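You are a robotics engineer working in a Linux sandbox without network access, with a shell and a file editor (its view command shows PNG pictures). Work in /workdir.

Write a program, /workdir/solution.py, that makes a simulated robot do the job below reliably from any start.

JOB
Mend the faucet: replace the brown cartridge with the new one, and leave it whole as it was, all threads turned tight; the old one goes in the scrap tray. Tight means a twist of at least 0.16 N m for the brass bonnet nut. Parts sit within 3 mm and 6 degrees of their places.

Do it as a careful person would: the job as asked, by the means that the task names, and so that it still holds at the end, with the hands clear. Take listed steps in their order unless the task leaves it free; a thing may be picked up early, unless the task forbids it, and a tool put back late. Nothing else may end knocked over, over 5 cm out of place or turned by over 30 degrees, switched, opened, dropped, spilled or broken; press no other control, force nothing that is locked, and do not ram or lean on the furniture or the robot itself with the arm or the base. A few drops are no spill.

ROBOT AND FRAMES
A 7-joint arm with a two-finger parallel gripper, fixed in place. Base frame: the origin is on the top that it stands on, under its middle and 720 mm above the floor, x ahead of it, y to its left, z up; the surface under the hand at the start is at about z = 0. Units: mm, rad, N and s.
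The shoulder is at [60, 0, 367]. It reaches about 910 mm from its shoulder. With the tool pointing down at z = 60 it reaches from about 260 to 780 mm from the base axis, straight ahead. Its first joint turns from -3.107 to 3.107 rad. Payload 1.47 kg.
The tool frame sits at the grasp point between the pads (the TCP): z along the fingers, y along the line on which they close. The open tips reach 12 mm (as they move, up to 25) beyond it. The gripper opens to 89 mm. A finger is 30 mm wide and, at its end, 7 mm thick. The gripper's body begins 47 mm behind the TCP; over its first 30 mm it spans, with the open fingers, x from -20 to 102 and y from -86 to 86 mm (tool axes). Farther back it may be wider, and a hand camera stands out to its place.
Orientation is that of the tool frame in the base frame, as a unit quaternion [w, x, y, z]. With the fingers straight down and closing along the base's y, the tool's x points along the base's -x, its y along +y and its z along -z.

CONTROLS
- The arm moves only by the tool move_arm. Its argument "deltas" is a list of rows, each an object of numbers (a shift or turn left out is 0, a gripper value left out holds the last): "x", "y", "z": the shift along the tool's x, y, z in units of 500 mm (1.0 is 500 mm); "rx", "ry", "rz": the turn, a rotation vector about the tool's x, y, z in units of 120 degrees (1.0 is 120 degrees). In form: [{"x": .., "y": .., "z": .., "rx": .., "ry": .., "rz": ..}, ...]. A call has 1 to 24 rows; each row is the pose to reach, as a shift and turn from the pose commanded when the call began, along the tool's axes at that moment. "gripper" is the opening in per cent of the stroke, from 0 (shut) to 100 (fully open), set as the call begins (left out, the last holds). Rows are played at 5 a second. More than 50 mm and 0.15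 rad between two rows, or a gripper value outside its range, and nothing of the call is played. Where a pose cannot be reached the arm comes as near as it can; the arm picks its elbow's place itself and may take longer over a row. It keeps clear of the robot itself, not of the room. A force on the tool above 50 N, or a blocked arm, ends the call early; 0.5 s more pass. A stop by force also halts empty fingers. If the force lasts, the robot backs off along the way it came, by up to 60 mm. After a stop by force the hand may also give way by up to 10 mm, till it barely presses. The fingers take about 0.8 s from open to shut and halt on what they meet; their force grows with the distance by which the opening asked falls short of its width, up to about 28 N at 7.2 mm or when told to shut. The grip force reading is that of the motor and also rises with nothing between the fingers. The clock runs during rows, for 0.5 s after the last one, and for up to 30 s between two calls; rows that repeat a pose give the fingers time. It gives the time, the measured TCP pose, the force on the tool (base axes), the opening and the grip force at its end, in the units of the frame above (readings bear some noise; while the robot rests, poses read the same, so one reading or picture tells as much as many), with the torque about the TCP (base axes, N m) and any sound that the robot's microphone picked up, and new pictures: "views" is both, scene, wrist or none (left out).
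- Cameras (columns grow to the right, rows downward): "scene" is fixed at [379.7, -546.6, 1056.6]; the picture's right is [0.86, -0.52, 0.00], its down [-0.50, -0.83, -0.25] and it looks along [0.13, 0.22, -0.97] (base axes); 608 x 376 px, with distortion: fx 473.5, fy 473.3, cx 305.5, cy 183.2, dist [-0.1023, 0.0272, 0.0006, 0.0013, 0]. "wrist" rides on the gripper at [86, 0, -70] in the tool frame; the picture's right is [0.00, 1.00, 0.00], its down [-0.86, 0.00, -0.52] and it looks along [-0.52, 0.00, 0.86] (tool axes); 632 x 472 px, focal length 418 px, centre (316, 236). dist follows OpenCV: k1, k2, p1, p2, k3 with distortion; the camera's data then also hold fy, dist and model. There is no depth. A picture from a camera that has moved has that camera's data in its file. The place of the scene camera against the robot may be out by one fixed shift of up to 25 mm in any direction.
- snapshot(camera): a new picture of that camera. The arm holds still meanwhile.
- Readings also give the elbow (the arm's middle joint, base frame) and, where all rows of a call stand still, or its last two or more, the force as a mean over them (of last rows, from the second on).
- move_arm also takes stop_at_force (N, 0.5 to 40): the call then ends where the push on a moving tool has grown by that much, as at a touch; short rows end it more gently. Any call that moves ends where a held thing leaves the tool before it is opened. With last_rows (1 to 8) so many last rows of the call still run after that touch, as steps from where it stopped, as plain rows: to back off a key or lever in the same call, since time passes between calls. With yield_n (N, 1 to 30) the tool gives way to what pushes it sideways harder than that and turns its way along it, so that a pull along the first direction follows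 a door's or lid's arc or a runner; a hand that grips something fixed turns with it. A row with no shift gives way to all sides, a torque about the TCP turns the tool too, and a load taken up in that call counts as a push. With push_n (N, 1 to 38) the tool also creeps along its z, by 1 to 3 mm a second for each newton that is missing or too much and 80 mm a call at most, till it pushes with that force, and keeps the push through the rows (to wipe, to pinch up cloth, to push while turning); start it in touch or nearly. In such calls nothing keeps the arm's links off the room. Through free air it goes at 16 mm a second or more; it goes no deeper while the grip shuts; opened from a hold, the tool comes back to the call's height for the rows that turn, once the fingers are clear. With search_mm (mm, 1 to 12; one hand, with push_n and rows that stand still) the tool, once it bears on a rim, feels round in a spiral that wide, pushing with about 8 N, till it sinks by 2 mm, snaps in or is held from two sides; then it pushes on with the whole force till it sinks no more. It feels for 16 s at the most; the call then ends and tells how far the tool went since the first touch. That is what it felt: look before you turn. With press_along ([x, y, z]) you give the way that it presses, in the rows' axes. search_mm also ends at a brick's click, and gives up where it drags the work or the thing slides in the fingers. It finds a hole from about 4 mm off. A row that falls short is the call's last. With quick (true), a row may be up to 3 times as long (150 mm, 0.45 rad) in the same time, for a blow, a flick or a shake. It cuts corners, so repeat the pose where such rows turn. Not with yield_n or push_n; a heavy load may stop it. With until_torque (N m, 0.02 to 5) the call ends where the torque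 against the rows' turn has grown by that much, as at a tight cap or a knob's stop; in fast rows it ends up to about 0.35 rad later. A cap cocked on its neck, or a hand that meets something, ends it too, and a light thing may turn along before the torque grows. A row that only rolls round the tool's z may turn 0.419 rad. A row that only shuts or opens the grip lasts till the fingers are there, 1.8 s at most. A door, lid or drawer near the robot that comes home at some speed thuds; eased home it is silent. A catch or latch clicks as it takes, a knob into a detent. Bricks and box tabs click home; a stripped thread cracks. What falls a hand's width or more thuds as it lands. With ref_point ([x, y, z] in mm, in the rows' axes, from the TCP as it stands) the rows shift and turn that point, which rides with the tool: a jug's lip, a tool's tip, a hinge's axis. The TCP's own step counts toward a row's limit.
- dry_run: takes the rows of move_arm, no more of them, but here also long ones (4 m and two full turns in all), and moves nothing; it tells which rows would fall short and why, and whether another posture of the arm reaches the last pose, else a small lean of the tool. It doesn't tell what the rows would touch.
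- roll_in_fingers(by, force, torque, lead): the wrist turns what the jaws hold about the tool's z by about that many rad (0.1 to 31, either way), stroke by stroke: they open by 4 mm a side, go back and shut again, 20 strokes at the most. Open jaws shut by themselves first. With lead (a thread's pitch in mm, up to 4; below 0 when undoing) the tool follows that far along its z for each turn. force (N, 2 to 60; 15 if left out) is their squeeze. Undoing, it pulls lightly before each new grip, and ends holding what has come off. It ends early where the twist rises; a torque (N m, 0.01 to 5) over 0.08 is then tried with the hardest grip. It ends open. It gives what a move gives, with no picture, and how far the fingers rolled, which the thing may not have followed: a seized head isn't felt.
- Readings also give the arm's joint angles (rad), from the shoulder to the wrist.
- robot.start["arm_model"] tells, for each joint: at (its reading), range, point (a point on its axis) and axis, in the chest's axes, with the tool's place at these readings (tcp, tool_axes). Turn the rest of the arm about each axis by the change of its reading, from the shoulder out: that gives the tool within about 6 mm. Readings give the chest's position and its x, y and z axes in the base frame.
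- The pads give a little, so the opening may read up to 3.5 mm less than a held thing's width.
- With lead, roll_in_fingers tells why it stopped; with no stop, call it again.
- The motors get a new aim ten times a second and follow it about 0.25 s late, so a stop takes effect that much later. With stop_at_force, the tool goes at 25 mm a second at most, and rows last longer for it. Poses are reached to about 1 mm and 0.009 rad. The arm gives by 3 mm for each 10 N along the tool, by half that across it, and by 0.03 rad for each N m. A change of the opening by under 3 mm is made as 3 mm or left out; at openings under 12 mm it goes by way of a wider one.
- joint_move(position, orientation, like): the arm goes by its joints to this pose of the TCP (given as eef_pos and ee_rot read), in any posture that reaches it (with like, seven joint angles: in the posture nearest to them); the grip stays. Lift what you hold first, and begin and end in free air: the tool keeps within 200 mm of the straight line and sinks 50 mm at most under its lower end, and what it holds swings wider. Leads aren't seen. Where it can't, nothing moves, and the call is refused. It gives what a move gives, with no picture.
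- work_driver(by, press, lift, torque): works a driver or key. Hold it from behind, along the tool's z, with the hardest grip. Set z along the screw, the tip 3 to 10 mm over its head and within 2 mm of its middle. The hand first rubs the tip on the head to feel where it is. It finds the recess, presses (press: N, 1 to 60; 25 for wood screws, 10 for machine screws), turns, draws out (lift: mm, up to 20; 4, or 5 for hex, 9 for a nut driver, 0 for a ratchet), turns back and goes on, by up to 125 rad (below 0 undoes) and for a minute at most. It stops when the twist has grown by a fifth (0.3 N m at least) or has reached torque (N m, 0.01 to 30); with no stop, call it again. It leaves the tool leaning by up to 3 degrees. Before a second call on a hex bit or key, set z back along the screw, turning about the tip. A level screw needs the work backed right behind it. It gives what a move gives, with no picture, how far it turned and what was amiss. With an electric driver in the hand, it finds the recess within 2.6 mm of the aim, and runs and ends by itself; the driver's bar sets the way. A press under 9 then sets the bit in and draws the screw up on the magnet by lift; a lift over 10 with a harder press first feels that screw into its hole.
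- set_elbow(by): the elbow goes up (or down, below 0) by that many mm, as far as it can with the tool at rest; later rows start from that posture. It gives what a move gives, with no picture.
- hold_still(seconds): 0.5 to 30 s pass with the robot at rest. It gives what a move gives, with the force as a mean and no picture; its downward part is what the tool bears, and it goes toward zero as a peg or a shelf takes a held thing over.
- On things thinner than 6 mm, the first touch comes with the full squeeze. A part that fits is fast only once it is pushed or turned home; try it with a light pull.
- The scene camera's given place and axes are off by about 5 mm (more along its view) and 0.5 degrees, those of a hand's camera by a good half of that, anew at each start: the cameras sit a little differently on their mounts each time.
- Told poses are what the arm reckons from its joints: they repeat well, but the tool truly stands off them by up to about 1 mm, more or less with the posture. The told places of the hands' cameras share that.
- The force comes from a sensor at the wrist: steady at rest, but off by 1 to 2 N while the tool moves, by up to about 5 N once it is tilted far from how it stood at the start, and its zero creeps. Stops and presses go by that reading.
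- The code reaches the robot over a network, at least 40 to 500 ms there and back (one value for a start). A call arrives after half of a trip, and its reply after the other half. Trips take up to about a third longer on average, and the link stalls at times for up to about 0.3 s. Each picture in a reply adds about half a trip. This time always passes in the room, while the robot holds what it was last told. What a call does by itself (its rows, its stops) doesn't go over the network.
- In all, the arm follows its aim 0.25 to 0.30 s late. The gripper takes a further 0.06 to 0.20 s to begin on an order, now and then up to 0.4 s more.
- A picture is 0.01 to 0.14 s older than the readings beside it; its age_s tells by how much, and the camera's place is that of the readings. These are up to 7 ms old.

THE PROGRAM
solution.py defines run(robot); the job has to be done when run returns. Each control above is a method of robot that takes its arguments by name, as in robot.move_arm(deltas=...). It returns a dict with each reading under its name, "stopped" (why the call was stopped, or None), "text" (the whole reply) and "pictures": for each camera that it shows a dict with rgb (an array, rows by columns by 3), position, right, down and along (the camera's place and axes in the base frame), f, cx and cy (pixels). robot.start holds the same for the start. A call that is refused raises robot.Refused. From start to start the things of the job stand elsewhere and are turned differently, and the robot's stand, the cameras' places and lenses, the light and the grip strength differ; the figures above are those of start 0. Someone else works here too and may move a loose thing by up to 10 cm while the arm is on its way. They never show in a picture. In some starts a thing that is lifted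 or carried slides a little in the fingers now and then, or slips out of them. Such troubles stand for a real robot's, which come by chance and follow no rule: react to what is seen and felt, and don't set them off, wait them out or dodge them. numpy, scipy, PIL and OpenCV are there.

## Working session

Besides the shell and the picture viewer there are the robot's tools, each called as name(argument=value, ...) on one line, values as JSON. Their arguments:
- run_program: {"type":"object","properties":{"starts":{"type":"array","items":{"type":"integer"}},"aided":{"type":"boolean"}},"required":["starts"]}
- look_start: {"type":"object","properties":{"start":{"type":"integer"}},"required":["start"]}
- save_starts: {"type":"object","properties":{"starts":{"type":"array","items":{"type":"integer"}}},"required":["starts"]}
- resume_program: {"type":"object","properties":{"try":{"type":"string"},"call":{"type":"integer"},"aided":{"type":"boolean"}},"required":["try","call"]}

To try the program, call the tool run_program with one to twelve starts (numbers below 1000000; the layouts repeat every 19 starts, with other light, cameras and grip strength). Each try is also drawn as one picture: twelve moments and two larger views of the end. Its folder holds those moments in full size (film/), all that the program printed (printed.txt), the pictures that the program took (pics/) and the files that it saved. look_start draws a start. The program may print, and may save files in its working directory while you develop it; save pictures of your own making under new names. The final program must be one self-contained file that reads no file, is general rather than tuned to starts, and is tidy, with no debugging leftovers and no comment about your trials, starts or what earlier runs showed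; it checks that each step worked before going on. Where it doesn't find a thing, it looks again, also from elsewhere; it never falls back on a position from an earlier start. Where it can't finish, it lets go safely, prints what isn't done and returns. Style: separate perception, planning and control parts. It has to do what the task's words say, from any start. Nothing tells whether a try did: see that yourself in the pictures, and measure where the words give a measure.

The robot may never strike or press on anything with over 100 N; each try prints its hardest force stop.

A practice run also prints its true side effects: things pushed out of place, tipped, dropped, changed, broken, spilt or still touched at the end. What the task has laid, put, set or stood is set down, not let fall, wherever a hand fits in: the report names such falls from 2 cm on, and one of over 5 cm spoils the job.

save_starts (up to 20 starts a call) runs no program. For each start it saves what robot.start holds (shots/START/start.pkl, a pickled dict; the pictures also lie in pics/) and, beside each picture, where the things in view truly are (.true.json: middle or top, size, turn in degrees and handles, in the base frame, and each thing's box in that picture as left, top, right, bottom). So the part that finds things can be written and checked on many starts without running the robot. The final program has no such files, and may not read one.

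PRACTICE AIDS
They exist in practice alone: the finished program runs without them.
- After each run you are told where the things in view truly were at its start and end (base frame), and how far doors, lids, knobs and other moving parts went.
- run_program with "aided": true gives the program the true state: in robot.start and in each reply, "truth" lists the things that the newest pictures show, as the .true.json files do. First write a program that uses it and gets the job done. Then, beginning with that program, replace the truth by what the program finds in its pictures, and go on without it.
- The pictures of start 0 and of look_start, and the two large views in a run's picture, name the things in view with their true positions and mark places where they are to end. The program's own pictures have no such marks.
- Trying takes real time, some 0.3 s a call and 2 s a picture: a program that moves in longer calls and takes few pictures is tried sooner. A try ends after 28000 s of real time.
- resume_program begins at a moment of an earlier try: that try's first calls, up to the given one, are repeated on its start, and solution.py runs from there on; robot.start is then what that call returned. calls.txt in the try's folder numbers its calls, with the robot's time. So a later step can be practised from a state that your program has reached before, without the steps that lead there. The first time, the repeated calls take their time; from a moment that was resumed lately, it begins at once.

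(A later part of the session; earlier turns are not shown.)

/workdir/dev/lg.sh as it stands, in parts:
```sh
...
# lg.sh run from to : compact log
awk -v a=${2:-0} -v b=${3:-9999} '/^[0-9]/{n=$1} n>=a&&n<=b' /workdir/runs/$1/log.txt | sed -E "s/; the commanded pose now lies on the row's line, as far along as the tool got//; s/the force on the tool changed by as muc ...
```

resume_program(try="019_start12", call=126, aided=true)

```text
start 12: the program ran to its end; ended at 552 s after 162 calls; force stops 0; side effects: none; picture: runs/020_start12/film.png
truly, at the start (base frame, mm): faucet body middle [93.0, -480.0, 62.0], turned -43.0 degrees; new cartridge middle [268.0, -786.0, 52.0], turned 70.0 degrees; chrome faucet lever middle [92.0, -481.0, 169.0], turned -43.0 degrees; chrome dome cover middle [112.0, -460.0, 127.0], turned -43.0 degrees; scrap tray top [275.0, -575.0, 16.0], turned -74.0 degrees; leaflet middle [314.0, -343.0, 133.0], turned -45.0 degrees; faucet parts board middle [125.0, -539.0, 6.0], turned -45.0 degrees
truly, at the end (base frame, mm): faucet body middle [93.0, -480.0, 62.0], turned -43.0 degrees; new cartridge middle [112.0, -461.0, 135.0], turned -116.0 degrees; white thrust washer middle [-24.0, -265.0, 15.0], turned -18.0 degrees; red limit ring middle [-55.0, -489.0, 16.0], turned -13.0 degrees; chrome faucet lever middle [-7.0, -381.0, 24.0], turned -10.0 degrees; brass bonnet nut middle [-98.0, -383.0, 31.0], turned -61.0 degrees; chrome dome cover middle [95.0, -636.0, 40.0], turned 3.0 degrees; brown cartridge middle [277.0, -577.0, 56.0], turned 21.0 degrees; scrap tray top [275.0, -575.0, 16.0], turned -74.0 degrees; faucet parts board middle [125.0, -540.0, 6.0], turned -45.0 degrees; leaflet middle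 [314.0, -343.0, 133.0], turned -45.0 degrees; scrap tray middle [275.0, -575.0, 25.0], turned -74.0 degrees
```

```bash
cd /workdir/dev; grep -v "snapshot\|visit\|follow_\|choose_\|find_on\|find_rest\|pick\|park\|set_down" ../runs/020_start12/log.txt | sed -E "s/new cartridge\/(install.)?//; s/q7 [-0-9.]+//; s/ E[0-9]+//; s/ +/ /g; s/ t[0-9]+\.[0-9] / /; s/press_cartridge move3/pc/; s/take_off.draw_out move3/do/; s/truth.*(new [^|]*).*/\1/; s/\[\"stopped.*/touch/" | cut -c1-150
```

```text
 new [268.0, -786.0, 52.0] y70.0 t0 
 new [268.0, -786.0, 52.0] y70.0 t0 
 new [268.0, -786.0, 52.0] y70.0 t0 
 > centre_in_hand(new cartridge, Pose([ 268.65 -785.86 12.06] h-75.3 up[ 0.04 -0.02 57.31])) = (Pose([ 268.39 -785.71 12.06] h-75.3 up[ 0.04 -0.02 57.
 new [169.0, -647.0, 144.0] y-27.0 t0 
 new [169.0, -648.0, 52.0] y-27.0 t0 
 new [169.0, -648.0, 52.0] y-27.0 t0 
 new [169.0, -648.0, 52.0] y-27.0 t1 
 > centre_in_hand(new cartridge, Pose([ 168.75 -646.8 12.27] h-46.2 up[ 0.02 -0.05 57.3 ])) = (Pose([ 168.72 -647.03 12.27] h-46.2 up[ 0.02 -0.05 57.3
 new [111.0, -461.0, 213.0] y-113.0 t1 
24 fit.go move3 p[111.1, -460.3, 180.3] F[0.5, 0.2, 0.1] w15.5 Z[-0.2, 0.2] M[-0.03, 0.08, -0.01] 
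25 fit.thread move14 {'stop_at_force': 7.0} p[111.8, -459.3, 169.1] F[0.8, 0.0, -5.3] w15.5 Z[-0.3, 0.1] M[-0.05, 0.04, 0.0] touch
26 pc p[111.8, -459.6, 169.3] F[0.7, 3.0, -2.1] w15.5 Z[-0.2, -0.1] M[0.12, 0.11, 0.01] 
27 pc p[111.8, -459.5, 169.3] F[0.6, 1.4, 0.2] w15.5 Z[-0.3, 0.0] M[0.13, 0.1, 0.02] 
28 pc p[111.8, -459.3, 169.2] F[0.6, 0.9, 3.6] w15.5 Z[-0.2, 0.2] M[0.09, 0.1, 0.03] 
29 pc p[111.8, -459.4, 169.2] F[0.6, 2.9, 8.0] w15.5 Z[-0.2, 0.2] M[0.12, 0.13, 0.02] 
30 pc p[111.8, -459.5, 169.1] F[0.2, 3.7, 10.0] w15.5 Z[-0.2, 0.2] M[0.16, 0.11, 0.04] 
31 pc p[111.6, -459.6, 167.8] F[0.4, 2.5, 10.2] w15.5 Z[-0.3, 0.4] M[0.11, 0.1, 0.01] 
32 pc p[111.6, -459.2, 166.5] F[0.6, 0.6, 10.0] w15.5 Z[-0.3, 0.6] M[0.1, 0.11, 0.01] 
33 pc p[111.6, -459.2, 165.2] F[0.8, 0.6, 9.5] w15.5 Z[-0.3, 0.7] M[0.07, 0.12, 0.01] 
34 pc p[111.4, -459.2, 163.6] F[0.7, 1.3, 10.8] w15.5 Z[-0.3, 0.7] M[0.08, 0.13, 0.01] 
35 pc p[111.3, -459.0, 163.6] F[0.6, 1.3, 12.6] w15.5 Z[-0.4, 0.8] M[0.0, 0.1, 0.02] 
36 pc p[111.4, -458.9, 162.9] F[0.6, 1.3, 13.3] w15.5 Z[-0.4, 0.8] M[0.01, 0.1, 0.01] 
37 pc p[111.7, -459.0, 161.1] F[-0.2, 1.3, 13.7] w15.5 Z[-0.1, 0.8] M[-0.04, 0.18, 0.02] 
38 pc p[111.7, -458.8, 159.6] F[0.7, 1.1, 13.5] w15.5 Z[-0.4, 0.8] M[0.0, 0.13, 0.02] 
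39 pc p[111.6, -459.0, 157.4] F[1.0, 1.3, 13.3] w15.5 Z[-0.4, 0.8] M[-0.01, 0.17, 0.01] 
40 pc p[111.6, -458.9, 157.0] F[1.2, 0.2, 13.1] w15.5 Z[-0.3, 1.0] M[-0.05, 0.14, 0.01] 
41 pc p[111.7, -459.0, 157.0] F[0.9, 1.7, 16.1] w15.5 Z[-0.3, 1.0] M[-0.01, 0.14, 0.03] 
42 pc p[112.0, -459.2, 156.8] F[0.0, 2.5, 20.4] w15.5 Z[-0.2, 0.9] M[0.13, 0.27, 0.03] 
43 press_cartridge move7 p[111.9, -459.5, 157.1] F[1.5, -3.6, -5.4] w15.5 Z[-0.3, 0.4] M[-0.2, 0.12, 0.02] 
44 release move3 {'gripper': 45.05} p[111.9, -459.5, 157.0] F[1.2, -0.1, 0.3] w40.3 Z[-0.3, 0.4] M[0.01, 0.18, 0.01] 
45 rise move4 p[112.6, -458.9, 211.4] F[1.1, -0.4, 0.2] w40.3 Z[0.3, 0.1] M[0.06, 0.17, 0.0] 
 new [112.0, -460.0, 135.0] y-114.0 t1 
 > find_stem(Pose([ 112.25 -458.89 95.4 ] h-132.8 up[ 0. 0. 57.3]), 113.00) = Pose([ 112.19 -458.85 95.4 ] h-132.8 up[-0.6 -1.08 57.29]) [0.0s]
 new [112.0, -460.0, 135.0] y-114.0 t1 
50 take_off.close_on.go move2 p[111.2, -459.8, 238.2] F[0.7, -0.4, 0.7] w40.3 Z[-0.3, 0.0] M[0.06, 0.11, 0.0] 
51 take_off.close_on move17 {'stop_at_force': 5.0} p[111.4, -460.3, 158.4] F[0.8, -0.3, 0.7] w40.3 Z[-0.3, 0.1] M[0.05, 0.14, 0.01] 
52 take_off.close_on move1 {'gripper': 0.0} p[111.3, -460.1, 158.3] F[1.0, 0.1, 0.4] w15.5 Z[-0.2, 0.1] M[0.03, 0.18, -0.04] 
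 new [112.0, -460.0, 135.0] y-114.0 t1 
 > centre_in_hand(new cartridge, Pose([ 111.96 -460.3 95.38] h-132.7 up[-0. 0.01 57.3 ])) = (Pose([ 112.46 -459.18 95.38] h-132.7 up[-0. 0.01 57.3 ]),
54 do p[111.3, -460.1, 158.4] F[1.2, -1.4, -5.3] w15.5 Z[-0.2, 0.3] M[-0.09, 0.16, -0.03] 
55 do p[111.3, -460.0, 158.5] F[0.9, -1.2, -8.3] w15.5 Z[-0.2, 0.3] M[-0.09, 0.12, 0.0] 
56 do p[111.3, -460.2, 160.6] F[0.4, 1.5, -8.2] w15.5 Z[-0.2, -0.1] M[0.03, 0.08, 0.0] 
57 do p[111.2, -460.3, 163.2] F[1.0, -0.4, -8.2] w15.5 Z[-0.3, 0.0] M[0.02, 0.16, 0.01] 
58 do p[111.2, -460.3, 164.6] F[0.9, -0.4, -8.3] w15.5 Z[-0.3, 0.0] M[0.01, 0.15, 0.01] 
59 do p[111.3, -460.2, 167.4] F[0.8, -0.3, -5.5] w15.5 Z[-0.3, 0.1] M[0.02, 0.14, 0.0] 
60 do p[111.4, -460.1, 168.3] F[0.7, 0.0, -5.5] w15.5 Z[-0.2, 0.1] M[-0.01, 0.11, 0.0] 
61 do p[111.3, -459.9, 170.6] F[0.7, -0.1, -6.0] w15.5 Z[-0.2, 0.1] M[-0.01, 0.11, 0.01] 
62 do p[111.6, -460.3, 174.7] F[0.6, -0.5, 0.3] w15.5 Z[-0.3, 0.1] M[0.07, 0.1, 0.0] 
63 take_off.draw_out.rise move2 p[111.3, -459.5, 189.2] F[0.8, -0.3, -0.1] w15.5 Z[-0.2, 0.1] M[0.04, 0.13, 0.01] 
 new [112.0, -460.0, 165.0] y-114.0 t1 
 new [112.0, -460.0, 213.0] y-114.0 t1 
67 fit.go move5 p[111.4, -460.0, 181.5] F[0.7, 0.0, 0.1] w15.5 Z[-0.2, -0.2] M[0.0, 0.11, 0.01] 
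68 fit.thread move14 {'stop_at_force': 7.0} p[111.1, -460.6, 170.5] F[0.8, -0.1, 0.6] w15.5 Z[-0.2, -0.2] M[-0.01, 0.13, 0.03] touch
69 /pc p[111.1, -460.6, 170.5] F[0.3, 1.2, 3.4] w15.5 Z[-0.2, -0.2] M[-0.02, 0.08, 0.02] 
70 /pc p[111.1, -460.5, 170.4] F[0.4, 1.1, 6.6] w15.5 Z[-0.2, -0.1] M[0.08, 0.1, 0.02] 
71 /pc p[111.1, -460.5, 170.4] F[0.3, 2.2, 8.7] w15.5 Z[-0.2, -0.1] M[0.08, 0.09, 0.02] 
72 /pc p[111.1, -460.5, 169.3] F[0.6, 1.5, 9.2] w15.5 Z[-0.2, 0.1] M[0.07, 0.12, 0.02] 
73 /pc p[111.2, -460.6, 167.5] F[1.0, 1.1, 9.7] w15.5 Z[-0.2, 0.1] M[0.15, 0.15, 0.01] 
74 /pc p[111.3, -460.4, 166.6] F[0.7, -0.1, 9.0] w15.5 Z[-0.3, 0.2] M[0.01, 0.1, 0.01] 
75 /pc p[111.5, -460.6, 164.8] F[0.5, 0.8, 9.9] w15.5 Z[-0.2, 0.1] M[0.12, 0.11, 0.02] 
76 /pc p[111.5, -460.6, 164.7] F[0.4, 1.0, 12.6] w15.5 Z[-0.2, 0.2] M[0.15, 0.1, 0.01] 
77 /pc p[111.5, -460.6, 164.4] F[0.3, 1.7, 13.9] w15.5 Z[-0.2, 0.2] M[0.17, 0.1, 0.02] 
78 /pc p[111.2, -460.4, 162.9] F[0.9, 1.8, 14.0] w15.5 Z[-0.2, 0.2] M[0.16, 0.18, 0.01] 
79 /pc p[111.2, -460.0, 160.7] F[0.4, 0.6, 13.3] w15.5 Z[-0.3, 0.4] M[0.05, 0.07, 0.01] 
80 /pc p[111.2, -460.2, 159.5] F[0.5, 0.2, 13.2] w15.5 Z[-0.3, 0.4] M[0.04, 0.09, 0.01] 
81 /pc p[111.2, -460.3, 157.9] F[0.1, 0.4, 13.5] w15.5 Z[-0.3, 0.4] M[0.0, 0.04, 0.01] 
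82 /pc p[111.3, -460.3, 157.9] F[0.0, 2.7, 18.0] w15.5 Z[-0.2, 0.4] M[0.07, 0.09, 0.01] 
83 /pc p[111.3, -460.3, 157.8] F[1.8, 1.9, 19.2] w15.5 Z[-0.2, 0.5] M[0.07, 0.08, 0.01] 
84 /pc p[111.5, -460.3, 157.7] F[0.2, 3.5, 23.4] w15.5 Z[-0.1, 0.6] M[0.12, 0.15, 0.05] 
85 /pc p[111.5, -460.3, 157.7] F[1.4, 3.0, 24.7] w15.5 Z[-0.3, 0.6] M[0.1, 0.11, 0.03] 
86 /pc p[111.7, -460.3, 157.6] F[0.0, 2.9, 27.7] w15.5 Z[-0.1, 0.8] M[0.11, 0.14, 0.03] 
87 /pc p[111.6, -460.1, 157.4] F[0.1, 2.0, 27.8] w15.5 Z[-0.2, 0.9] M[0.07, 0.15, 0.04] 
88 /press_cartridge move8 p[111.7, -460.6, 157.6] F[0.4, -0.6, 0.7] w15.5 Z[-0.0, 0.1] M[-0.07, 0.07, 0.05] 
89 release move3 {'gripper': 45.05} p[111.6, -459.6, 157.6] F[1.0, 0.3, 0.1] w40.3 Z[-0.0, 0.1] M[-0.05, 0.15, 0.0] 
90 /rise move4 p[111.4, -460.2, 208.9] F[0.6, -0.3, 0.1] w40.3 Z[-0.0, 0.1] M[0.05, 0.08, 0.0] 
 new [112.0, -460.0, 135.0] y-115.0 t0 
 > find_stem(Pose([ 112.29 -459.01 95.4 ] h-132.8 up[ 0. 0. 57.3]), 113.00) = Pose([ 112.23 -458.98 95.4 ] h-132.8 up[-0.27 -1.1 57.29]) [0.0s]
 new [112.0, -460.0, 135.0] y-115.0 t0 
95 take_off.close_on.go move2 p[111.5, -459.8, 235.4] F[1.0, -0.3, 0.4] w40.3 Z[-0.0, 0.1] M[0.03, 0.16, 0.0] 
96 take_off.close_on move17 {'stop_at_force': 5.0} p[111.5, -459.9, 157.2] F[0.4, -0.2, 0.4] w40.3 Z[-0.2, 0.1] M[0.03, 0.07, 0.02] 
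97 take_off.close_on move1 {'gripper': 0.0} p[111.6, -460.0, 157.1] F[0.6, -0.2, 0.3] w15.5 Z[-0.0, 0.1] M[0.05, 0.09, -0.04] 
 new [112.0, -460.0, 135.0] y-115.0 t0 
 > centre_in_hand(new cartridge, Pose([ 112.4 -459.43 95.64] h-132.9 up[ 0.03 -0.1 57.3 ])) = (Pose([ 112.12 -458.96 95.64] h-132.9 up[ 0.03 -0.1 57.3
99 do p[111.6, -460.0, 157.1] F[0.5, -1.9, -4.9] w15.5 Z[-0.0, 0.1] M[-0.03, 0.03, -0.01] 
100 do p[111.6, -459.9, 157.3] F[0.6, -1.6, -8.0] w15.5 Z[-0.0, 0.1] M[-0.04, 0.06, 0.01] 
101 do p[111.1, -460.0, 159.4] F[2.4, 1.7, -8.7] w15.5 Z[-0.2, -0.2] M[0.07, 0.07, 0.02] 
102 do p[111.3, -460.0, 162.0] F[1.1, 0.7, -8.1] w15.5 Z[-0.2, 0.1] M[0.02, 0.04, 0.01] 
103 do p[111.2, -459.9, 163.1] F[1.0, -0.3, -8.3] w15.5 Z[-0.0, 0.1] M[0.01, 0.12, 0.01] 
104 do p[111.3, -459.9, 167.0] F[1.1, -0.1, -5.0] w15.5 Z[-0.0, 0.1] M[0.05, 0.12, 0.0] 
105 do p[111.3, -459.9, 168.0] F[1.0, -0.3, -6.1] w15.5 Z[-0.0, 0.1] M[0.02, 0.15, 0.01] 
106 do p[111.3, -459.6, 170.1] F[0.7, -0.1, -5.6] w15.5 Z[-0.0, 0.1] M[0.02, 0.11, 0.02] 
107 do p[111.4, -460.2, 173.4] F[0.6, 0.1, -0.2] w15.5 Z[-0.0, 0.1] M[-0.02, 0.08, 0.0] 
108 take_off.draw_out.rise move2 p[111.3, -459.5, 187.2] F[0.9, -0.2, -0.2] w15.5 Z[-0.0, 0.1] M[0.02, 0.14, 0.01] 
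 new [111.0, -460.0, 164.0] y-115.0 t0 
 new [111.0, -460.0, 213.0] y-115.0 t0 
112 fit.go move5 p[111.7, -459.2, 179.7] F[0.9, 0.2, -0.2] w15.5 Z[-0.0, 0.1] M[-0.03, 0.14, 0.01] 
113 fit.thread move14 {'stop_at_force': 7.0} p[111.4, -459.9, 170.1] F[1.1, 0.2, 1.1] w15.5 Z[-0.1, -0.0] M[0.01, 0.2, 0.02] touch
114 / move15 {'push_n': 24.0, 'yield_n': 1.0} p[112.0, -459.9, 156.9] F[0.6, -1.8, 21.6] w15.5 Z[0.3, 0.5] M[0.03, 0.12, 0.01] 
115 / move3 p[112.0, -459.8, 156.9] F[0.7, -1.3, 21.9] w15.5 Z[0.3, 0.5] M[-0.01, 0.11, 0.03] 
116 / set_0 {'by': 1.0} p[112.0, -459.8, 156.9] F[0.8, -1.5, 21.5] w15.5 Z[0.2, 0.6] M[-0.02, 0.12, 0.01] 
117 / move2 p[112.0, -459.8, 156.9] F[0.7, -1.2, 21.8] w15.5 Z[0.2, 0.6] M[-0.03, 0.1, 0.03] 
118 release move3 {'gripper': 45.05} p[112.0, -459.8, 157.1] F[0.8, -0.1, 0.1] w40.3 Z[0.3, 0.6] M[0.0, 0.13, 0.01] 
119 /rise move4 p[111.3, -453.1, 194.7] F[1.4, 0.4, 0.2] w40.3 Z[0.6, -0.7] M[-0.06, 0.2, 0.0] 
 new [112.0, -460.0, 135.0] y-115.0 t0 
 > find_stem(Pose([ 112.13 -458.91 95.4 ] h-132.8 up[ 0. 0. 57.3]), 113.00) = Pose([ 112.13 -458.84 95.4 ] h-132.8 up[-0.01 -0.55 57.3 ]) [0.0s]
 new [112.0, -460.0, 135.0] y-115.0 t0 
124 take_off.close_on.go move2 p[110.9, -460.0, 235.4] F[0.5, 0.3, -0.1] w40.3 Z[-0.2, -0.2] M[-0.04, 0.07, 0.0] 
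125 take_off.close_on move17 {'stop_at_force': 5.0} p[110.9, -460.0, 157.3] F[1.1, 0.2, 0.5] w40.3 Z[-0.2, -0.2] M[-0.03, 0.16, 0.01] 
126 take_off.close_on move1 {'gripper': 0.0} p[111.0, -460.2, 157.6] F[1.5, -0.2, 0.6] w15.5 Z[-0.1, -0.0] M[-0.05, 0.17, -0.03] 
 new [111.0, -460.0, 135.0] y-115.0 t1 
 > centre_in_hand(new cartridge, Pose([ 112.02 -459.26 95.31] h-132.9 up[ 0.1 -0.1 57.3])) = (Pose([ 111.87 -458.28 95.32] h-132.9 up[ 0.1 -0.1 57.3])
128 do p[111.0, -460.2, 157.6] F[1.4, -0.7, -1.9] w15.5 Z[-0.1, -0.0] M[-0.03, 0.21, 0.01] 
129 do p[111.2, -459.9, 157.7] F[0.4, -2.8, -6.5] w15.5 Z[0.1, 0.0] M[-0.12, 0.22, 0.01] 
130 do p[111.3, -459.9, 159.4] F[1.3, 1.0, -8.1] w15.5 Z[-0.0, -0.3] M[0.08, 0.23, 0.01] 
131 do p[111.2, -460.5, 162.0] F[0.8, 1.4, -9.4] w15.5 Z[-0.0, -0.3] M[0.11, 0.16, 0.01] 
132 do p[111.3, -460.6, 163.2] F[0.5, 0.3, -9.0] w15.5 Z[0.0, -0.1] M[0.04, 0.08, 0.01] 
133 do p[111.7, -460.4, 166.8] F[-0.1, 1.3, -4.2] w15.5 Z[0.0, -0.1] M[0.05, 0.15, 0.01] 
134 do p[111.7, -460.4, 167.8] F[1.0, -0.4, -5.9] w15.5 Z[-0.0, -0.0] M[0.04, 0.17, 0.01] 
135 do p[111.7, -460.4, 169.6] F[1.1, 0.1, -5.9] w15.5 Z[-0.1, -0.0] M[-0.03, 0.16, 0.02] 
136 do p[111.6, -461.0, 173.4] F[1.1, 0.3, -0.4] w15.5 Z[-0.0, -0.0] M[-0.04, 0.18, 0.0] 
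137 take_off.draw_out.rise move2 p[111.6, -460.7, 187.5] F[0.9, 0.3, 0.2] w15.5 Z[-0.0, -0.0] M[-0.05, 0.14, 0.01] 
 new [112.0, -460.0, 164.0] y-115.0 t0 
 new [112.0, -459.0, 213.0] y-115.0 t0 
141 fit.go move5 p[110.9, -460.1, 180.1] F[0.6, 1.2, 0.0] w15.5 Z[-0.0, -0.0] M[-0.16, 0.08, 0.01] 
142 fit.thread move14 {'stop_at_force': 7.0} p[111.5, -460.7, 169.9] F[1.0, -0.1, 0.2] w15.5 Z[-0.0, -0.0] M[0.02, 0.16, 0.03] touch
143 /pc p[111.5, -460.7, 169.9] F[1.2, 0.8, 2.6] w15.5 Z[-0.0, -0.0] M[0.04, 0.19, 0.03] 
144 /pc p[111.5, -460.9, 169.8] F[0.9, 2.7, 6.6] w15.5 Z[0.0, -0.1] M[0.11, 0.2, 0.02] 
145 /pc p[111.5, -461.0, 169.7] F[0.8, 3.5, 8.5] w15.5 Z[-0.0, -0.3] M[0.2, 0.21, 0.03] 
146 /pc p[111.4, -460.9, 168.6] F[1.2, 3.0, 9.5] w15.5 Z[-0.1, -0.0] M[0.2, 0.27, 0.03] 
147 /pc p[111.6, -460.7, 167.6] F[1.2, 3.2, 10.2] w15.5 Z[-0.0, -0.0] M[0.13, 0.25, 0.03] 
148 /pc p[111.2, -460.7, 165.4] F[0.8, 1.6, 9.5] w15.5 Z[-0.0, 0.1] M[0.05, 0.16, 0.02] 
149 /pc p[111.3, -460.6, 164.5] F[0.7, 1.7, 9.7] w15.5 Z[-0.0, 0.1] M[0.06, 0.16, 0.02] 
150 /pc p[111.2, -460.7, 164.4] F[0.6, 3.0, 12.7] w15.5 Z[-0.0, 0.1] M[0.12, 0.15, 0.02] 
151 /pc p[111.4, -460.9, 162.8] F[0.6, 3.6, 14.1] w15.5 Z[-0.0, 0.1] M[0.15, 0.16, 0.02] 
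152 /pc p[111.3, -460.6, 161.4] F[0.7, 2.3, 13.5] w15.5 Z[0.0, 0.3] M[0.11, 0.16, 0.02] 
153 /pc p[111.6, -460.6, 159.8] F[0.1, 1.7, 13.7] w15.5 Z[0.1, 0.4] M[0.14, 0.26, 0.02] 
154 /pc p[111.7, -460.8, 158.2] F[0.8, 1.7, 13.5] w15.5 Z[0.0, 0.3] M[0.12, 0.18, 0.03] 
155 /pc p[111.5, -460.6, 157.5] F[0.9, 0.7, 13.8] w15.5 Z[-0.0, 0.4] M[0.1, 0.16, 0.0] 
156 /pc p[111.7, -460.7, 157.4] F[-0.3, 3.5, 16.5] w15.5 Z[0.1, 0.4] M[0.05, 0.26, 0.05] 
157 /pc p[111.7, -460.7, 157.3] F[1.1, 3.9, 20.1] w15.5 Z[-0.0, 0.4] M[0.11, 0.27, 0.03] 
158 /press_cartridge move6 p[111.7, -460.9, 157.6] F[1.3, 0.5, 0.7] w15.5 Z[-0.0, 0.1] M[-0.17, 0.18, 0.03] 
159 release move3 {'gripper': 45.05} p[111.7, -460.9, 157.5] F[1.3, 0.1, 0.1] w40.3 Z[-0.0, 0.1] M[-0.03, 0.21, 0.01] 
160 /rise move4 p[111.6, -460.4, 208.6] F[1.3, 0.1, -0.2] w40.3 Z[-0.0, 0.1] M[-0.02, 0.2, 0.01] 
 new [112.0, -461.0, 135.0] y-116.0 t0 
 > find_stem(Pose([ 112.19 -459.05 95.4 ] h-132.8 up[ 0. 0. 57.3]), 113.00) = Pose([ 112.21 -458.78 95.4 ] h-132.8 up[-0. -1.09 57.29]) [0.0s]
```

```bash
cd /workdir/dev && cat b.sh && ./b.sh w.py && wc -l ../solution.py && cat p5_job.py
```

```text
#!/bin/bash
cd /workdir/dev; ./mk.sh p0_head.py p1_parts.py p2a_view.py p2b_bench.py p2c_fit.py p2d_parts.py p3_plan.py p4_arm.py p5_job.py p6_job.py "$@"
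python -m py_compile ../solution.py && wc -l ../solution.py
1856 ../solution.py
1856 ../solution.py


# ======================================================================================
# Control: looking, carrying and setting down
# ======================================================================================

class Handler:
    """Finds things, takes them and puts them down, and keeps the bench's record true."""

    def __init__(self, robot):
        self.robot = robot
        self.arm = Arm(robot)
        self.bench = None
        self.part = None                # what is in the hand,
        self.held = None                # its pose in the tool frame
        self.gripped = 0.0              # and the opening on it
        self.last_seen = {}

    @property
    def load(self):
        """Boxes around the held part, in the tool frame."""
        return self.held.place(self.part.boxes) if self.part else []

    @property
    def carried(self):
        return self.held.moved(self.arm.axes, self.arm.place)

    def check_hold(self):
        if self.part and self.arm.opening < self.gripped - 3.0:
            raise Mishap("it slipped out of the fingers")

    def go(self, *goals, opening=None):
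        self.arm.move(*goals, opening=opening)
        self.check_hold()

    def cross(self, place, axes, opening=None):
        """Go over everything to a pose, or to the lowest clear height above it."""
        arm = self.arm
        start = (arm.aim, arm.aim_axes)
        end, height = place[2], max(place[2], arm.aim[2])
        if self.bench:
            points = np.vstack([hand_points(max(arm.opening, opening or 0.0)), *self.load])
            end = max(end, self.bench.clear_height([(place, axes)], points))
            height = max(end, self.bench.clear_height(sweep(start, (place, axes), 20.0, 0.2, arm.wrist_roll), points))
        goals = [(at(arm.aim, max(height, arm.aim[2])), arm.aim_axes), (at(place, height), axes), (at(place, end), axes)]
        arm.raise_elbow()
        self.go(*(drawn_in(*goal) for goal in goals), opening=opening)
        arm.raise_elbow()

    def rise(self):
        """Go straight up until hand and load are clear of everything."""
        arm = self.arm
        arm.unwind()
        height = self.bench.clear_height([(arm.aim, arm.aim_axes)], np.vstack([hand_points(arm.opening), *self.load]))
        if height > arm.aim[2]:
            arm.shift(drawn_in(at(arm.aim, height), arm.aim_axes)[0] - arm.aim, step=22.0, rest=1)
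            self.check_hold()

    def overviews(self, places):
        """Wide looks at those of the places that the camera can get over."""
        for pose in filter(None, map(viewpoint, places)):
            self.cross(*pose)
            yield self.arm.look().past(self.load)

    def around(self, xy, distance):
        return [xy[:2] + distance * toward(self.bench.mat.heading + turn) for turn in np.array([1, 3, 5, 7]) * math.pi / 4]

    def find_faucet(self):
        """Look for the faucet again after it has been moved."""
        bench, views = self.bench, []
        for view in self.overviews([bench.axis] + self.around(bench.axis, 120.0)):
            views.append(view)
            plate = find_plate(views, bench.mat)
            if plate and any(match(PLATE, refine(PLATE, plate.pose, [seen], [4, 4, 0, 0, 0, 0.04]), seen) > 0.4 for seen in views):
                plate.heading += math.pi * (abs(wrap(plate.heading - bench.plate.heading)) > math.pi / 2)
                bench.plate = plate.at_pose(refine(PLATE, plate.pose, views, [4, 4, 0, 0, 0, 0.04]))
                return
        raise Mishap("the faucet is not to be seen")

    def find_tray(self):
        bench, views = self.bench, []
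        for view in self.overviews([bench.tray.middle] + self.around(bench.tray.middle, 120.0)):
            views.append(view)
            tray = find_tray(views, bench.tray.middle, 200.0)
            if tray:
                bench.tray = tray
                return view
        raise Mishap("the tray is not to be seen")

    def visit(self, opening=None):
        """Hover over the faucet and bring its place up to date; gives the picture."""
        bench = self.bench
        for _ in range(4):
            self.cross(at(bench.axis, HOVER_Z), hand_axes(bench.work_heading), opening)
            view = self.arm.look()
            plate = follow_plate(view.past(self.load), bench.plate)
            if plate is None:
                self.find_faucet()
                continue
            moved = apart(plate.middle, bench.plate.middle)
            if self.part is None or moved > 1.5:
                bench.plate = plate
            if moved < 4.0:
                return view
        raise Mishap("the faucet's place stays unclear")

    def locate(self, part):
        """Find a part that is not where it should be: on the faucet, or anywhere on the table."""
        bench = self.bench
        near = self.last_seen.get(part, bench.mat.middle)
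        stations = [bench.mat.place([x, y]) for x in (50.0, -50.0) for y in (-280.0, -95.0, 95.0, 280.0)]
        places = [near] + self.around(near, 110.0) + sorted(stations, key=lambda station: apart(station, near))
        for count, view in enumerate(self.overviews(places)):
            pose = search(part, view, bench)
            if pose:
                bench.loose[part] = pose
                return
            if count == 0 and find_on_axis(part, bench.seat(part), self.visit(), 45.0, 4.0)[1] > 0.45:
                break
        else:
            bench.doubted = []
            need(apart(near, bench.axis) < 60.0, "it is not to be seen")
        bench.stack.append(part)

    def follow(self, view):
        """Note if the held part has slid or swung in the fingers; gives the slide."""
        place, axes, _ = view.hand
        before = self.held.moved(axes, place)
        after, _ = follow_in_hand(self.part, before, view)
        slide = before.foot[2] - after.foot[2]
        if abs(slide) > 2.2 or before.up @ after.up < math.cos(0.05):
            self.held = after.within(axes, place)
            return slide
        return 0.0

    def close_on(self, part, pose, grip):
        """Come down around a part and grip it."""
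        arm = self.arm
        self.go((at(grip.place, arm.aim[2]), grip.axes))
        self.last_seen[part] = pose.foot
        if arm.sink(grip.place[2], 4.8, force=5.0):
            tips = [arm.place + arm.axes @ [0.0, side * (arm.opening / 2 + 4.0), tip_reach(arm.opening)] for side in (-1, 1)]
            self.bench.bumps += [post(tip, 6.0, tip[2]) for tip in tips]
            raise Mishap("the fingers met something on their way down")
        arm.jaws(0.0)
        need(-2.5 < arm.opening - grip.width < 2.0, f"the jaws shut to {arm.opening:.0f} mm, not on it")
        if part is not LEVER and pose.quarters == 0:
            pose = standing(pose.foot, pose.foot[2], heading_and_lean(arm.axes)[0])
        self.part, self.held, self.gripped = part, pose.within(arm.axes, arm.place), arm.opening
        self.held.foot[1] = 0.0
        self.forget(part)
        self.bench.doubted, self.bench.bumps = [], []
        view = arm.look()
        place, axes, _ = view.hand
        centred, score = centre_in_hand(part, self.held.moved(axes, place), view)
        if score > 0.4:
            self.held = centred.within(axes, place)

    def forget(self, part):
        self.bench.loose.pop(part, None)
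        if part in self.bench.stack:
            self.bench.stack.remove(part)

    def release(self):
        part, self.part = self.part, None
        self.last_seen[part] = self.held.moved(self.arm.axes, self.arm.place).foot
        self.arm.jaws(part.opening)

    def pick(self, part):
        """Take a loose part from where it rests; tells whether the grip is square."""
        bench = self.bench
        for _ in range(4):
            guess = bench.loose[part]
            planned = need(bench.choose_grip(part, guess), "it is out of reach")
            self.last_seen[part] = guess.foot
            self.cross(planned.place, planned.axes, part.opening)
            pose = find_resting(part, guess, self.arm.look())
            if pose is None:
                self.forget(part)
                bench.doubted.append(guess.point(part.height / 2))
                raise Mishap("it is not where it was")
            bench.loose[part] = pose
            heading, lean = heading_and_lean(planned.axes)
            turn = wrap(heading_of(pose.front) - heading_of(guess.front)) if part is LEVER else 0.0
            if pose.quarters == 1:
                turn = wrap(heading_of(pose.up) - heading_of(guess.up))
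            if apart(pose.foot, guess.foot) < 5.0:
                break
        grip = grip_at(part, pose, heading + turn, round(lean, 6))
        self.close_on(part, pose, grip)
        self.rise()
        return grip.square

    def set_down(self, place, axes, floor):
        """Lower the held part by touch, let go, and see how it rests."""
        arm, part, bench = self.arm, self.part, self.bench
        self.go((at(place, arm.aim[2]), axes))
        touched = arm.sink(place[2] + 8.0, 4.8) or arm.sink(place[2] - 8.0, 2.5)
        self.check_hold()
        pose, height = self.carried, arm.place[2] - place[2]
        if height > 12.0:
            bench.bumps.append(post(pose.foot, 25.0, floor + height))
            raise Mishap("something is in its way")
        need(touched, "it found nothing to stand on")
        self.release()
        level = spin(unit(np.cross(UP, pose.up)) * (pose.quarters * math.pi / 2 - pose.tilt))
        middle = at(pose.point(part.height / 2), floor + (part.width if pose.quarters == 1 else part.height) / 2)
        guess = Pose(middle + np.clip(0.6 * height, -0.8, 0.8) * UP - level @ pose.up * part.height / 2, level @ pose.axes)
        bench.loose[part] = guess
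        self.rise()
        self.forget(part)
        bench.loose[part] = need(find_resting(part, guess, arm.look()), "it did not stay as it was put")

    def park(self):
        """Put the held part on a free place of the mat."""
        near = self.arm.place
        self.cross(*need(self.bench.choose_spot(self.part, self.held, near), "there is no free place for it"))
        self.follow(self.arm.look())
        place, axes = need(self.bench.choose_spot(self.part, self.held, self.carried.point(self.part.height / 2)),
                           "there is no free place for it")
        self.cross(place, axes)
        self.set_down(place, axes, MAT_Z)

    def recover(self, part):
        """After a mishap: get clear, and settle where the part is."""
        arm = self.arm
        arm.wait(1.0)
        if self.part and arm.opening < self.gripped - 3.0:
            self.last_seen[self.part], self.part = self.carried.foot, None
        if self.part is None:
            arm.jaws(max(part.opening, min(arm.opening + 12.0, FULL_OPENING)))
            self.rise()
            if part not in self.bench.stack and part not in self.bench.loose:
                self.locate(part)
```

```bash
cd /workdir/dev && cat p6_job.py
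```

```text
# ======================================================================================
# Control: the job
# ======================================================================================

THREAD_LEAD = 1.5
TIGHTENING_TORQUE = 0.25
DOME_PRESS_OPENING = 18.0
SEATED_WITHIN = {NEW: 14.0, WASHER: 6.0, NUT: 6.5, RING: 6.0, DOME: 4.5, LEVER: 4.0}    # before it is pressed or turned


class Repair(Handler):
    """The steps of the job. Each one checks its result and raises Mishap if that is wrong."""

    def survey(self):
        """Find the mat, the faucet, the tray and the new cartridge."""
        mat = find_mat([View(self.robot.snapshot(camera="scene")["pictures"]["scene"])])
        if mat is None:
            mat = find_mat(list(self.overviews([SHOULDER[:2] + 520.0 * toward(turn) for turn in np.arange(-1.8, 1.81, 0.6)])))
        need(mat, "the mat is not to be seen")
        views, plate, tray = [], None, None
        for across in (0.0, 70.0, -70.0):
            stations = [mat.place([across, along]) for along in (-260.0, 0.0, 260.0)]
            views += self.overviews(sorted(stations, key=lambda station: -radius(station)))
            mat = find_mat(views, mat.middle, 90.0, 4.0) or mat
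            plate, tray = find_plate(views, mat), find_tray(views, mat.middle, 450.0)
            if plate and tray:
                break
        self.bench = Bench(mat, need(plate, "the faucet is not to be seen"), need(tray, "the tray is not to be seen"))
        self.last_seen[NEW] = max((mat.place([0.0, along]) for along in (-300.0, 300.0)), key=radius)
        for view in views:
            pose = search(NEW, view, self.bench)
            if pose:
                self.bench.loose[NEW] = pose
                break

    def calibrate(self):
        """Learn how the wrist camera truly sits, by looking at the faucet from several sides."""
        bench, arm = self.bench, self.arm
        sightings, error = [], math.inf
        poses = [viewpoint(bench.axis)] + [(at(bench.axis, z), hand_axes(bearing(bench.axis) + turn)) for turn, z in
                                           ((0.0, 300.0), (-1.6, 240.0), (0.0, 236.0), (1.6, 240.0), (0.8, 265.0), (-0.8, 265.0))]
        for pose in filter(None, poses):
            self.cross(*pose)
            sighting = sight_marks(arm.look(), bench.plate)
            if sighting:
                sightings.append(sighting)
                arm.mounting, bench.plate, error = calibrate(sightings, bench.plate)
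                if error > 2.5 or len(sightings) >= 5:
                    break
        if len(sightings) < 3 or error > 2.5:
            arm.mounting = np.zeros(6)
            self.find_faucet()
            raise Mishap("the views of the faucet disagree")
        bench.choose_facing()

    def take_off(self, part):
        """Grip the uppermost part on the faucet, free it and lift it clear."""
        bench = self.bench
        view = self.visit(part.opening)
        seat = bench.seat(part)
        pose, score = find_on_axis(part, seat, view, 0.0, 3.0)
        if part in self.last_seen:
            lodged, better = find_on_axis(part, seat, view, 45.0, 4.0)
            if better > score + 0.1 and lodged.foot[2] > seat.foot[2] + 3.0:
                pose, score = lodged, better
        elif part is NUT and score > 0.55 and apart(pose.foot, bench.plate.middle) < 1.5:
            bench.axis_on_plate = bench.plate.local(pose.foot)
        if score < 0.3 or part is DOME and pose.foot[2] < seat.foot[2] + 3.0:
            pose = seat
        self.close_on(part, pose, grip_at(part, standing(pose.foot, pose.foot[2]), bench.work_heading))
        if part is NUT:
            self.unscrew()
        self.draw_out()

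    def unscrew(self):
        arm, bench = self.arm, self.bench
        self.part = None
        bench.stack.append(NUT)
        harder = {}
        for _ in range(5):
            arm.roll(by=-30.0, force=30.0, lead=-THREAD_LEAD, **harder)
            if "come off" in arm.stopped:
                foot = arm.place[2] - tip_reach(NUT.grip_width) - NUT.tip_height
                pose = standing(arm.place, foot, heading_and_lean(arm.axes)[0])
                self.part, self.held, self.gripped = NUT, pose.within(arm.axes, arm.place), arm.opening
                self.forget(NUT)
                return
            harder = {"torque": 0.6} if arm.stopped else {}
        raise Mishap("it does not come off its thread")

    def draw_out(self):
        """Pull the held part up in short steps until nothing holds it, then lift it off the faucet."""
        arm, part = self.arm, self.part
        start, gone = arm.aim.copy(), 0.0
        for gained in arm.strain(1.8, 38.0):
            gone += gained
            self.check_hold()
            if gone > 2.0 and abs(arm.force[2]) < 3.5 or gone > 24.0:
                break
        if abs(arm.force[2]) >= 3.5:
            arm.shift(start - arm.aim, step=3.0)
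            self.release()
            self.bench.stack.append(part)
            raise Mishap("it does not come loose")
        self.rise()
        if abs(self.follow(arm.look())) > 0.0:
            self.rise()

    def lay_aside(self, part):
        """Get a part off the faucet, or out of the hand, and onto the mat."""
        if part in self.bench.stack:
            self.take_off(part)
        elif self.part:
            self.withdraw()
        if self.part:
            self.park()

    def withdraw(self):
        if apart(self.carried.foot, self.bench.axis) < 15.0 and self.carried.foot[2] < STEM_Z:
            self.draw_out()
        else:
            self.rise()

    def in_tray(self):
        pose = self.bench.loose.get(OLD)
        return pose is not None and self.bench.tray.outside(pose.point(25.0)) < -10.0

    def scrap(self, part):
        """Put the old cartridge in the tray."""
        bench = self.bench
        if self.in_tray():
            return
        if part in bench.stack:
            self.take_off(part)
        elif self.part:
            self.withdraw()
        else:
            self.pick(part)
        for _ in range(3):
            self.cross(*need(bench.choose_tray_spot(self.held), "the tray is out of reach"))
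            view = self.arm.look()
            self.follow(view)
            place, axes = need(bench.choose_tray_spot(self.held), "the tray is out of reach")
            if is_tray_floor(view.past(self.load), self.held.moved(axes, place).point(25.0)):
                self.set_down(place, axes, TRAY_FLOOR_Z)
                need(self.in_tray(), "it is not in the tray")
                return
            self.find_tray()
        raise Mishap("the tray's place stays unclear")

    def install(self, part):
        """Put a part on the faucet and make it fast."""
        bench = self.bench
        if part not in bench.stack and part not in bench.loose and self.part is None:
            self.locate(part)
        for _ in range(5):
            self.lay_aside(part)
            if self.pick(part):
                break
        else:
            raise Mishap("it cannot be gripped squarely")
        self.fit(part)
        if part is NEW:
            self.press_cartridge()
        if part is NUT:
            self.tighten()
        else:
            self.release()
            bench.stack.append(part)
        self.rise()
        if part is DOME:
            self.press_dome()
        self.inspect(part)

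    def fit(self, part):
        """Bring the held part over the faucet and lower it onto its seat."""
        bench = self.bench
        slide = self.follow(self.visit())
        need(part is not NEW or abs(slide) < 2.2, "it has slid in the fingers")
        axes = hand_axes(bench.work_heading, upright_lean(self.held))
        if part is LEVER:
            axes = spin(wrap(bench.plate.heading - heading_of(axes @ self.held.front)) * UP) @ axes
        stem = bench.stem_at(STEM_Z if part is LEVER else NECK_Z)
        target = bench.axis if part in (NEW, NUT, DOME) else stem
        above = at(stem if part is NUT else target, (COLLAR_Z if part is NEW else STEM_Z) + 7.0) - axes @ self.held.foot
        self.go((at(above, max(above[2], self.arm.aim[2])), axes), (above, axes))
        if part is NUT:
            self.thread(stem, part.seat_z + 10.3, part.seat_z + 9.0)
        need(self.thread(target, part.seat_z + SEATED_WITHIN[part], part.seat_z - 5.0), "it finds no seat")

    def thread(self, target, level, bottom):
        """Lower the held part over a place till its foot is under `level`; where it stands on a rim, try beside.

        Tells whether it then bears on something.
        """
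        arm = self.arm
        offset = arm.aim_axes @ self.held.foot
        centre, aside, lift, misses, rim = target - offset[:2], np.zeros(2), 0.0, [], math.inf
        for _ in range(22):
            way = at(centre + aside - arm.aim[:2], 0.0)
            if lift or np.linalg.norm(way) > 0.4:
                arm.play([(arm.aim + lift * UP + share * way, arm.aim_axes) for share in (0.0, 0.5, 1.0)])
            touched = arm.sink(bottom - offset[2], 2.0, 7.0 if self.part is NEW else 3.0)
            self.check_hold()
            foot = arm.place[2] + offset[2]
            if foot < level:
                return touched
            if foot < rim - 3.0:
                misses, rim = [], foot
            misses.append((aside, arm.place[:2] - centre))
            aside, lift = next_peck(misses), 2.0
        raise Mishap("it does not go on")

    def press_cartridge(self):
        """Push it home with the finger tips on its shoulder."""
        arm = self.arm
        home = NEW.seat_z + CARTRIDGE.tubes[0][3] + tip_reach(NEW.grip_width)
        for gained in arm.strain(-1.6, 37.0):
            if arm.place[2] < home + 1.5 and gained < 0.4 and arm.force[2] > 18.0:
                break
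        depth = arm.place[2]
        arm.relax()
        self.check_hold()
        need(depth < home + 2.0, "it does not go home")

    def tighten(self):
        arm, turned = self.arm, 0.0
        self.part, self.last_seen[NUT] = None, self.carried.foot
        self.bench.stack.append(NUT)
        for _ in range(4):
            turned += arm.roll(by=31.0, force=30.0, lead=THREAD_LEAD, torque=TIGHTENING_TORQUE)
            if arm.stopped:
                break
        need("torque asked" in arm.stopped, "it does not draw tight")
        need(turned > 10.0, "it binds before it is down")

    def press_dome(self):
        """Click the dome home with the finger tips on its top, on either side of the stem."""
        arm = self.arm
        home = DOME.seat_z + DOME.height + tip_reach(DOME_PRESS_OPENING)
        self.visit(DOME_PRESS_OPENING)
        arm.sink(home + 8.0, 4.8) or arm.sink(home - 3.0, 2.0)
        need(abs(arm.place[2] - home) < 4.0, "it is not down on its seat")
        touch = arm.aim.copy()
        clicked = any(arm.heard for _ in arm.strain(-2.0, 34.0))
        depth = arm.place[2]
        arm.shift(touch - arm.aim, step=3.0)
        self.rise()
        need(clicked or depth < home, "it does not click home")

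    def inspect(self, part):
        """See that a part is on its seat, and how the stem stands for the next one."""
        bench = self.bench
        view = self.visit(NUT.opening)
        pose, score = find_on_axis(part, bench.seat(part), view, 0.0, 4.0)
        if score < 0.2:
            self.forget(part)
            raise Mishap("it is not seen on its seat")
        if part is LEVER:
            need(abs(wrap(heading_of(pose.front) - bench.plate.heading)) < math.radians(2.0), "it does not point along the spout")
            return
        covered = COLLAR_Z + 2.0 if part is NEW else part.seat_z + part.height
        stem = find_stem(bench.seat(NEW), view, covered) or bench.seat(NEW)
        bench.stem_on_plate = stem.within(bench.plate.pose.axes, bench.plate.pose.foot)

    def check_tray(self, part):
        """See that the old cartridge is still in the tray, and put it back if not."""
        if self.in_tray():
            self.last_seen[part] = self.bench.loose[part].foot
            self.find_tray()
            self.forget(part)
            self.locate(part)
        self.scrap(part)

    def attempt(self, step, part=None):
        """Do a step, with several tries."""
        for count in range(8):
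            try:
                if count and part:
                    self.recover(part)
                return step(part) if part else step()
            except Mishap as mishap:
                print(f"{part.name if part else step.__name__}: {mishap}")
        raise Mishap("no try worked")

    def leave(self):
        """End with empty, open fingers well above everything."""
        arm, part = self.arm, self.part
        if part:
            with suppress(Mishap, self.robot.Refused):
                self.recover(part)
                self.lay_aside(part)
        with suppress(Mishap, self.robot.Refused):
            if self.part:
                arm.sink(MAT_Z, 4.0)
        with suppress(Mishap, self.robot.Refused):
            arm.jaws(min(arm.opening + 12.0, FULL_OPENING))
            arm.shift(drawn_in(at(arm.aim, max(340.0, arm.aim[2])), arm.aim_axes)[0] - arm.aim, step=25.0)


def run(robot):
    repair = Repair(robot)
    steps = [("find the things", repair.survey, None), ("measure the faucet's place", repair.calibrate, None)]
    steps += [(f"take the {part.name} off", repair.lay_aside, part) for part in (LEVER, DOME, RING, NUT, WASHER)]
    steps += [("put the old cartridge in the tray", repair.scrap, OLD)]
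    steps += [(f"fit the {part.name}", repair.install, part) for part in (NEW, WASHER, NUT, RING, DOME, LEVER)]
    steps += [("see that the old cartridge is still in the tray", repair.check_tray, OLD)]
    try:
        while steps:
            repair.attempt(*steps[0][1:])
            steps.pop(0)
        print("The faucet is mended.")
    except (Mishap, robot.Refused) as trouble:
        print(f"Stopped ({trouble}). Not done: " + "; ".join(name for name, _, _ in steps) + ".")
    repair.leave()
```

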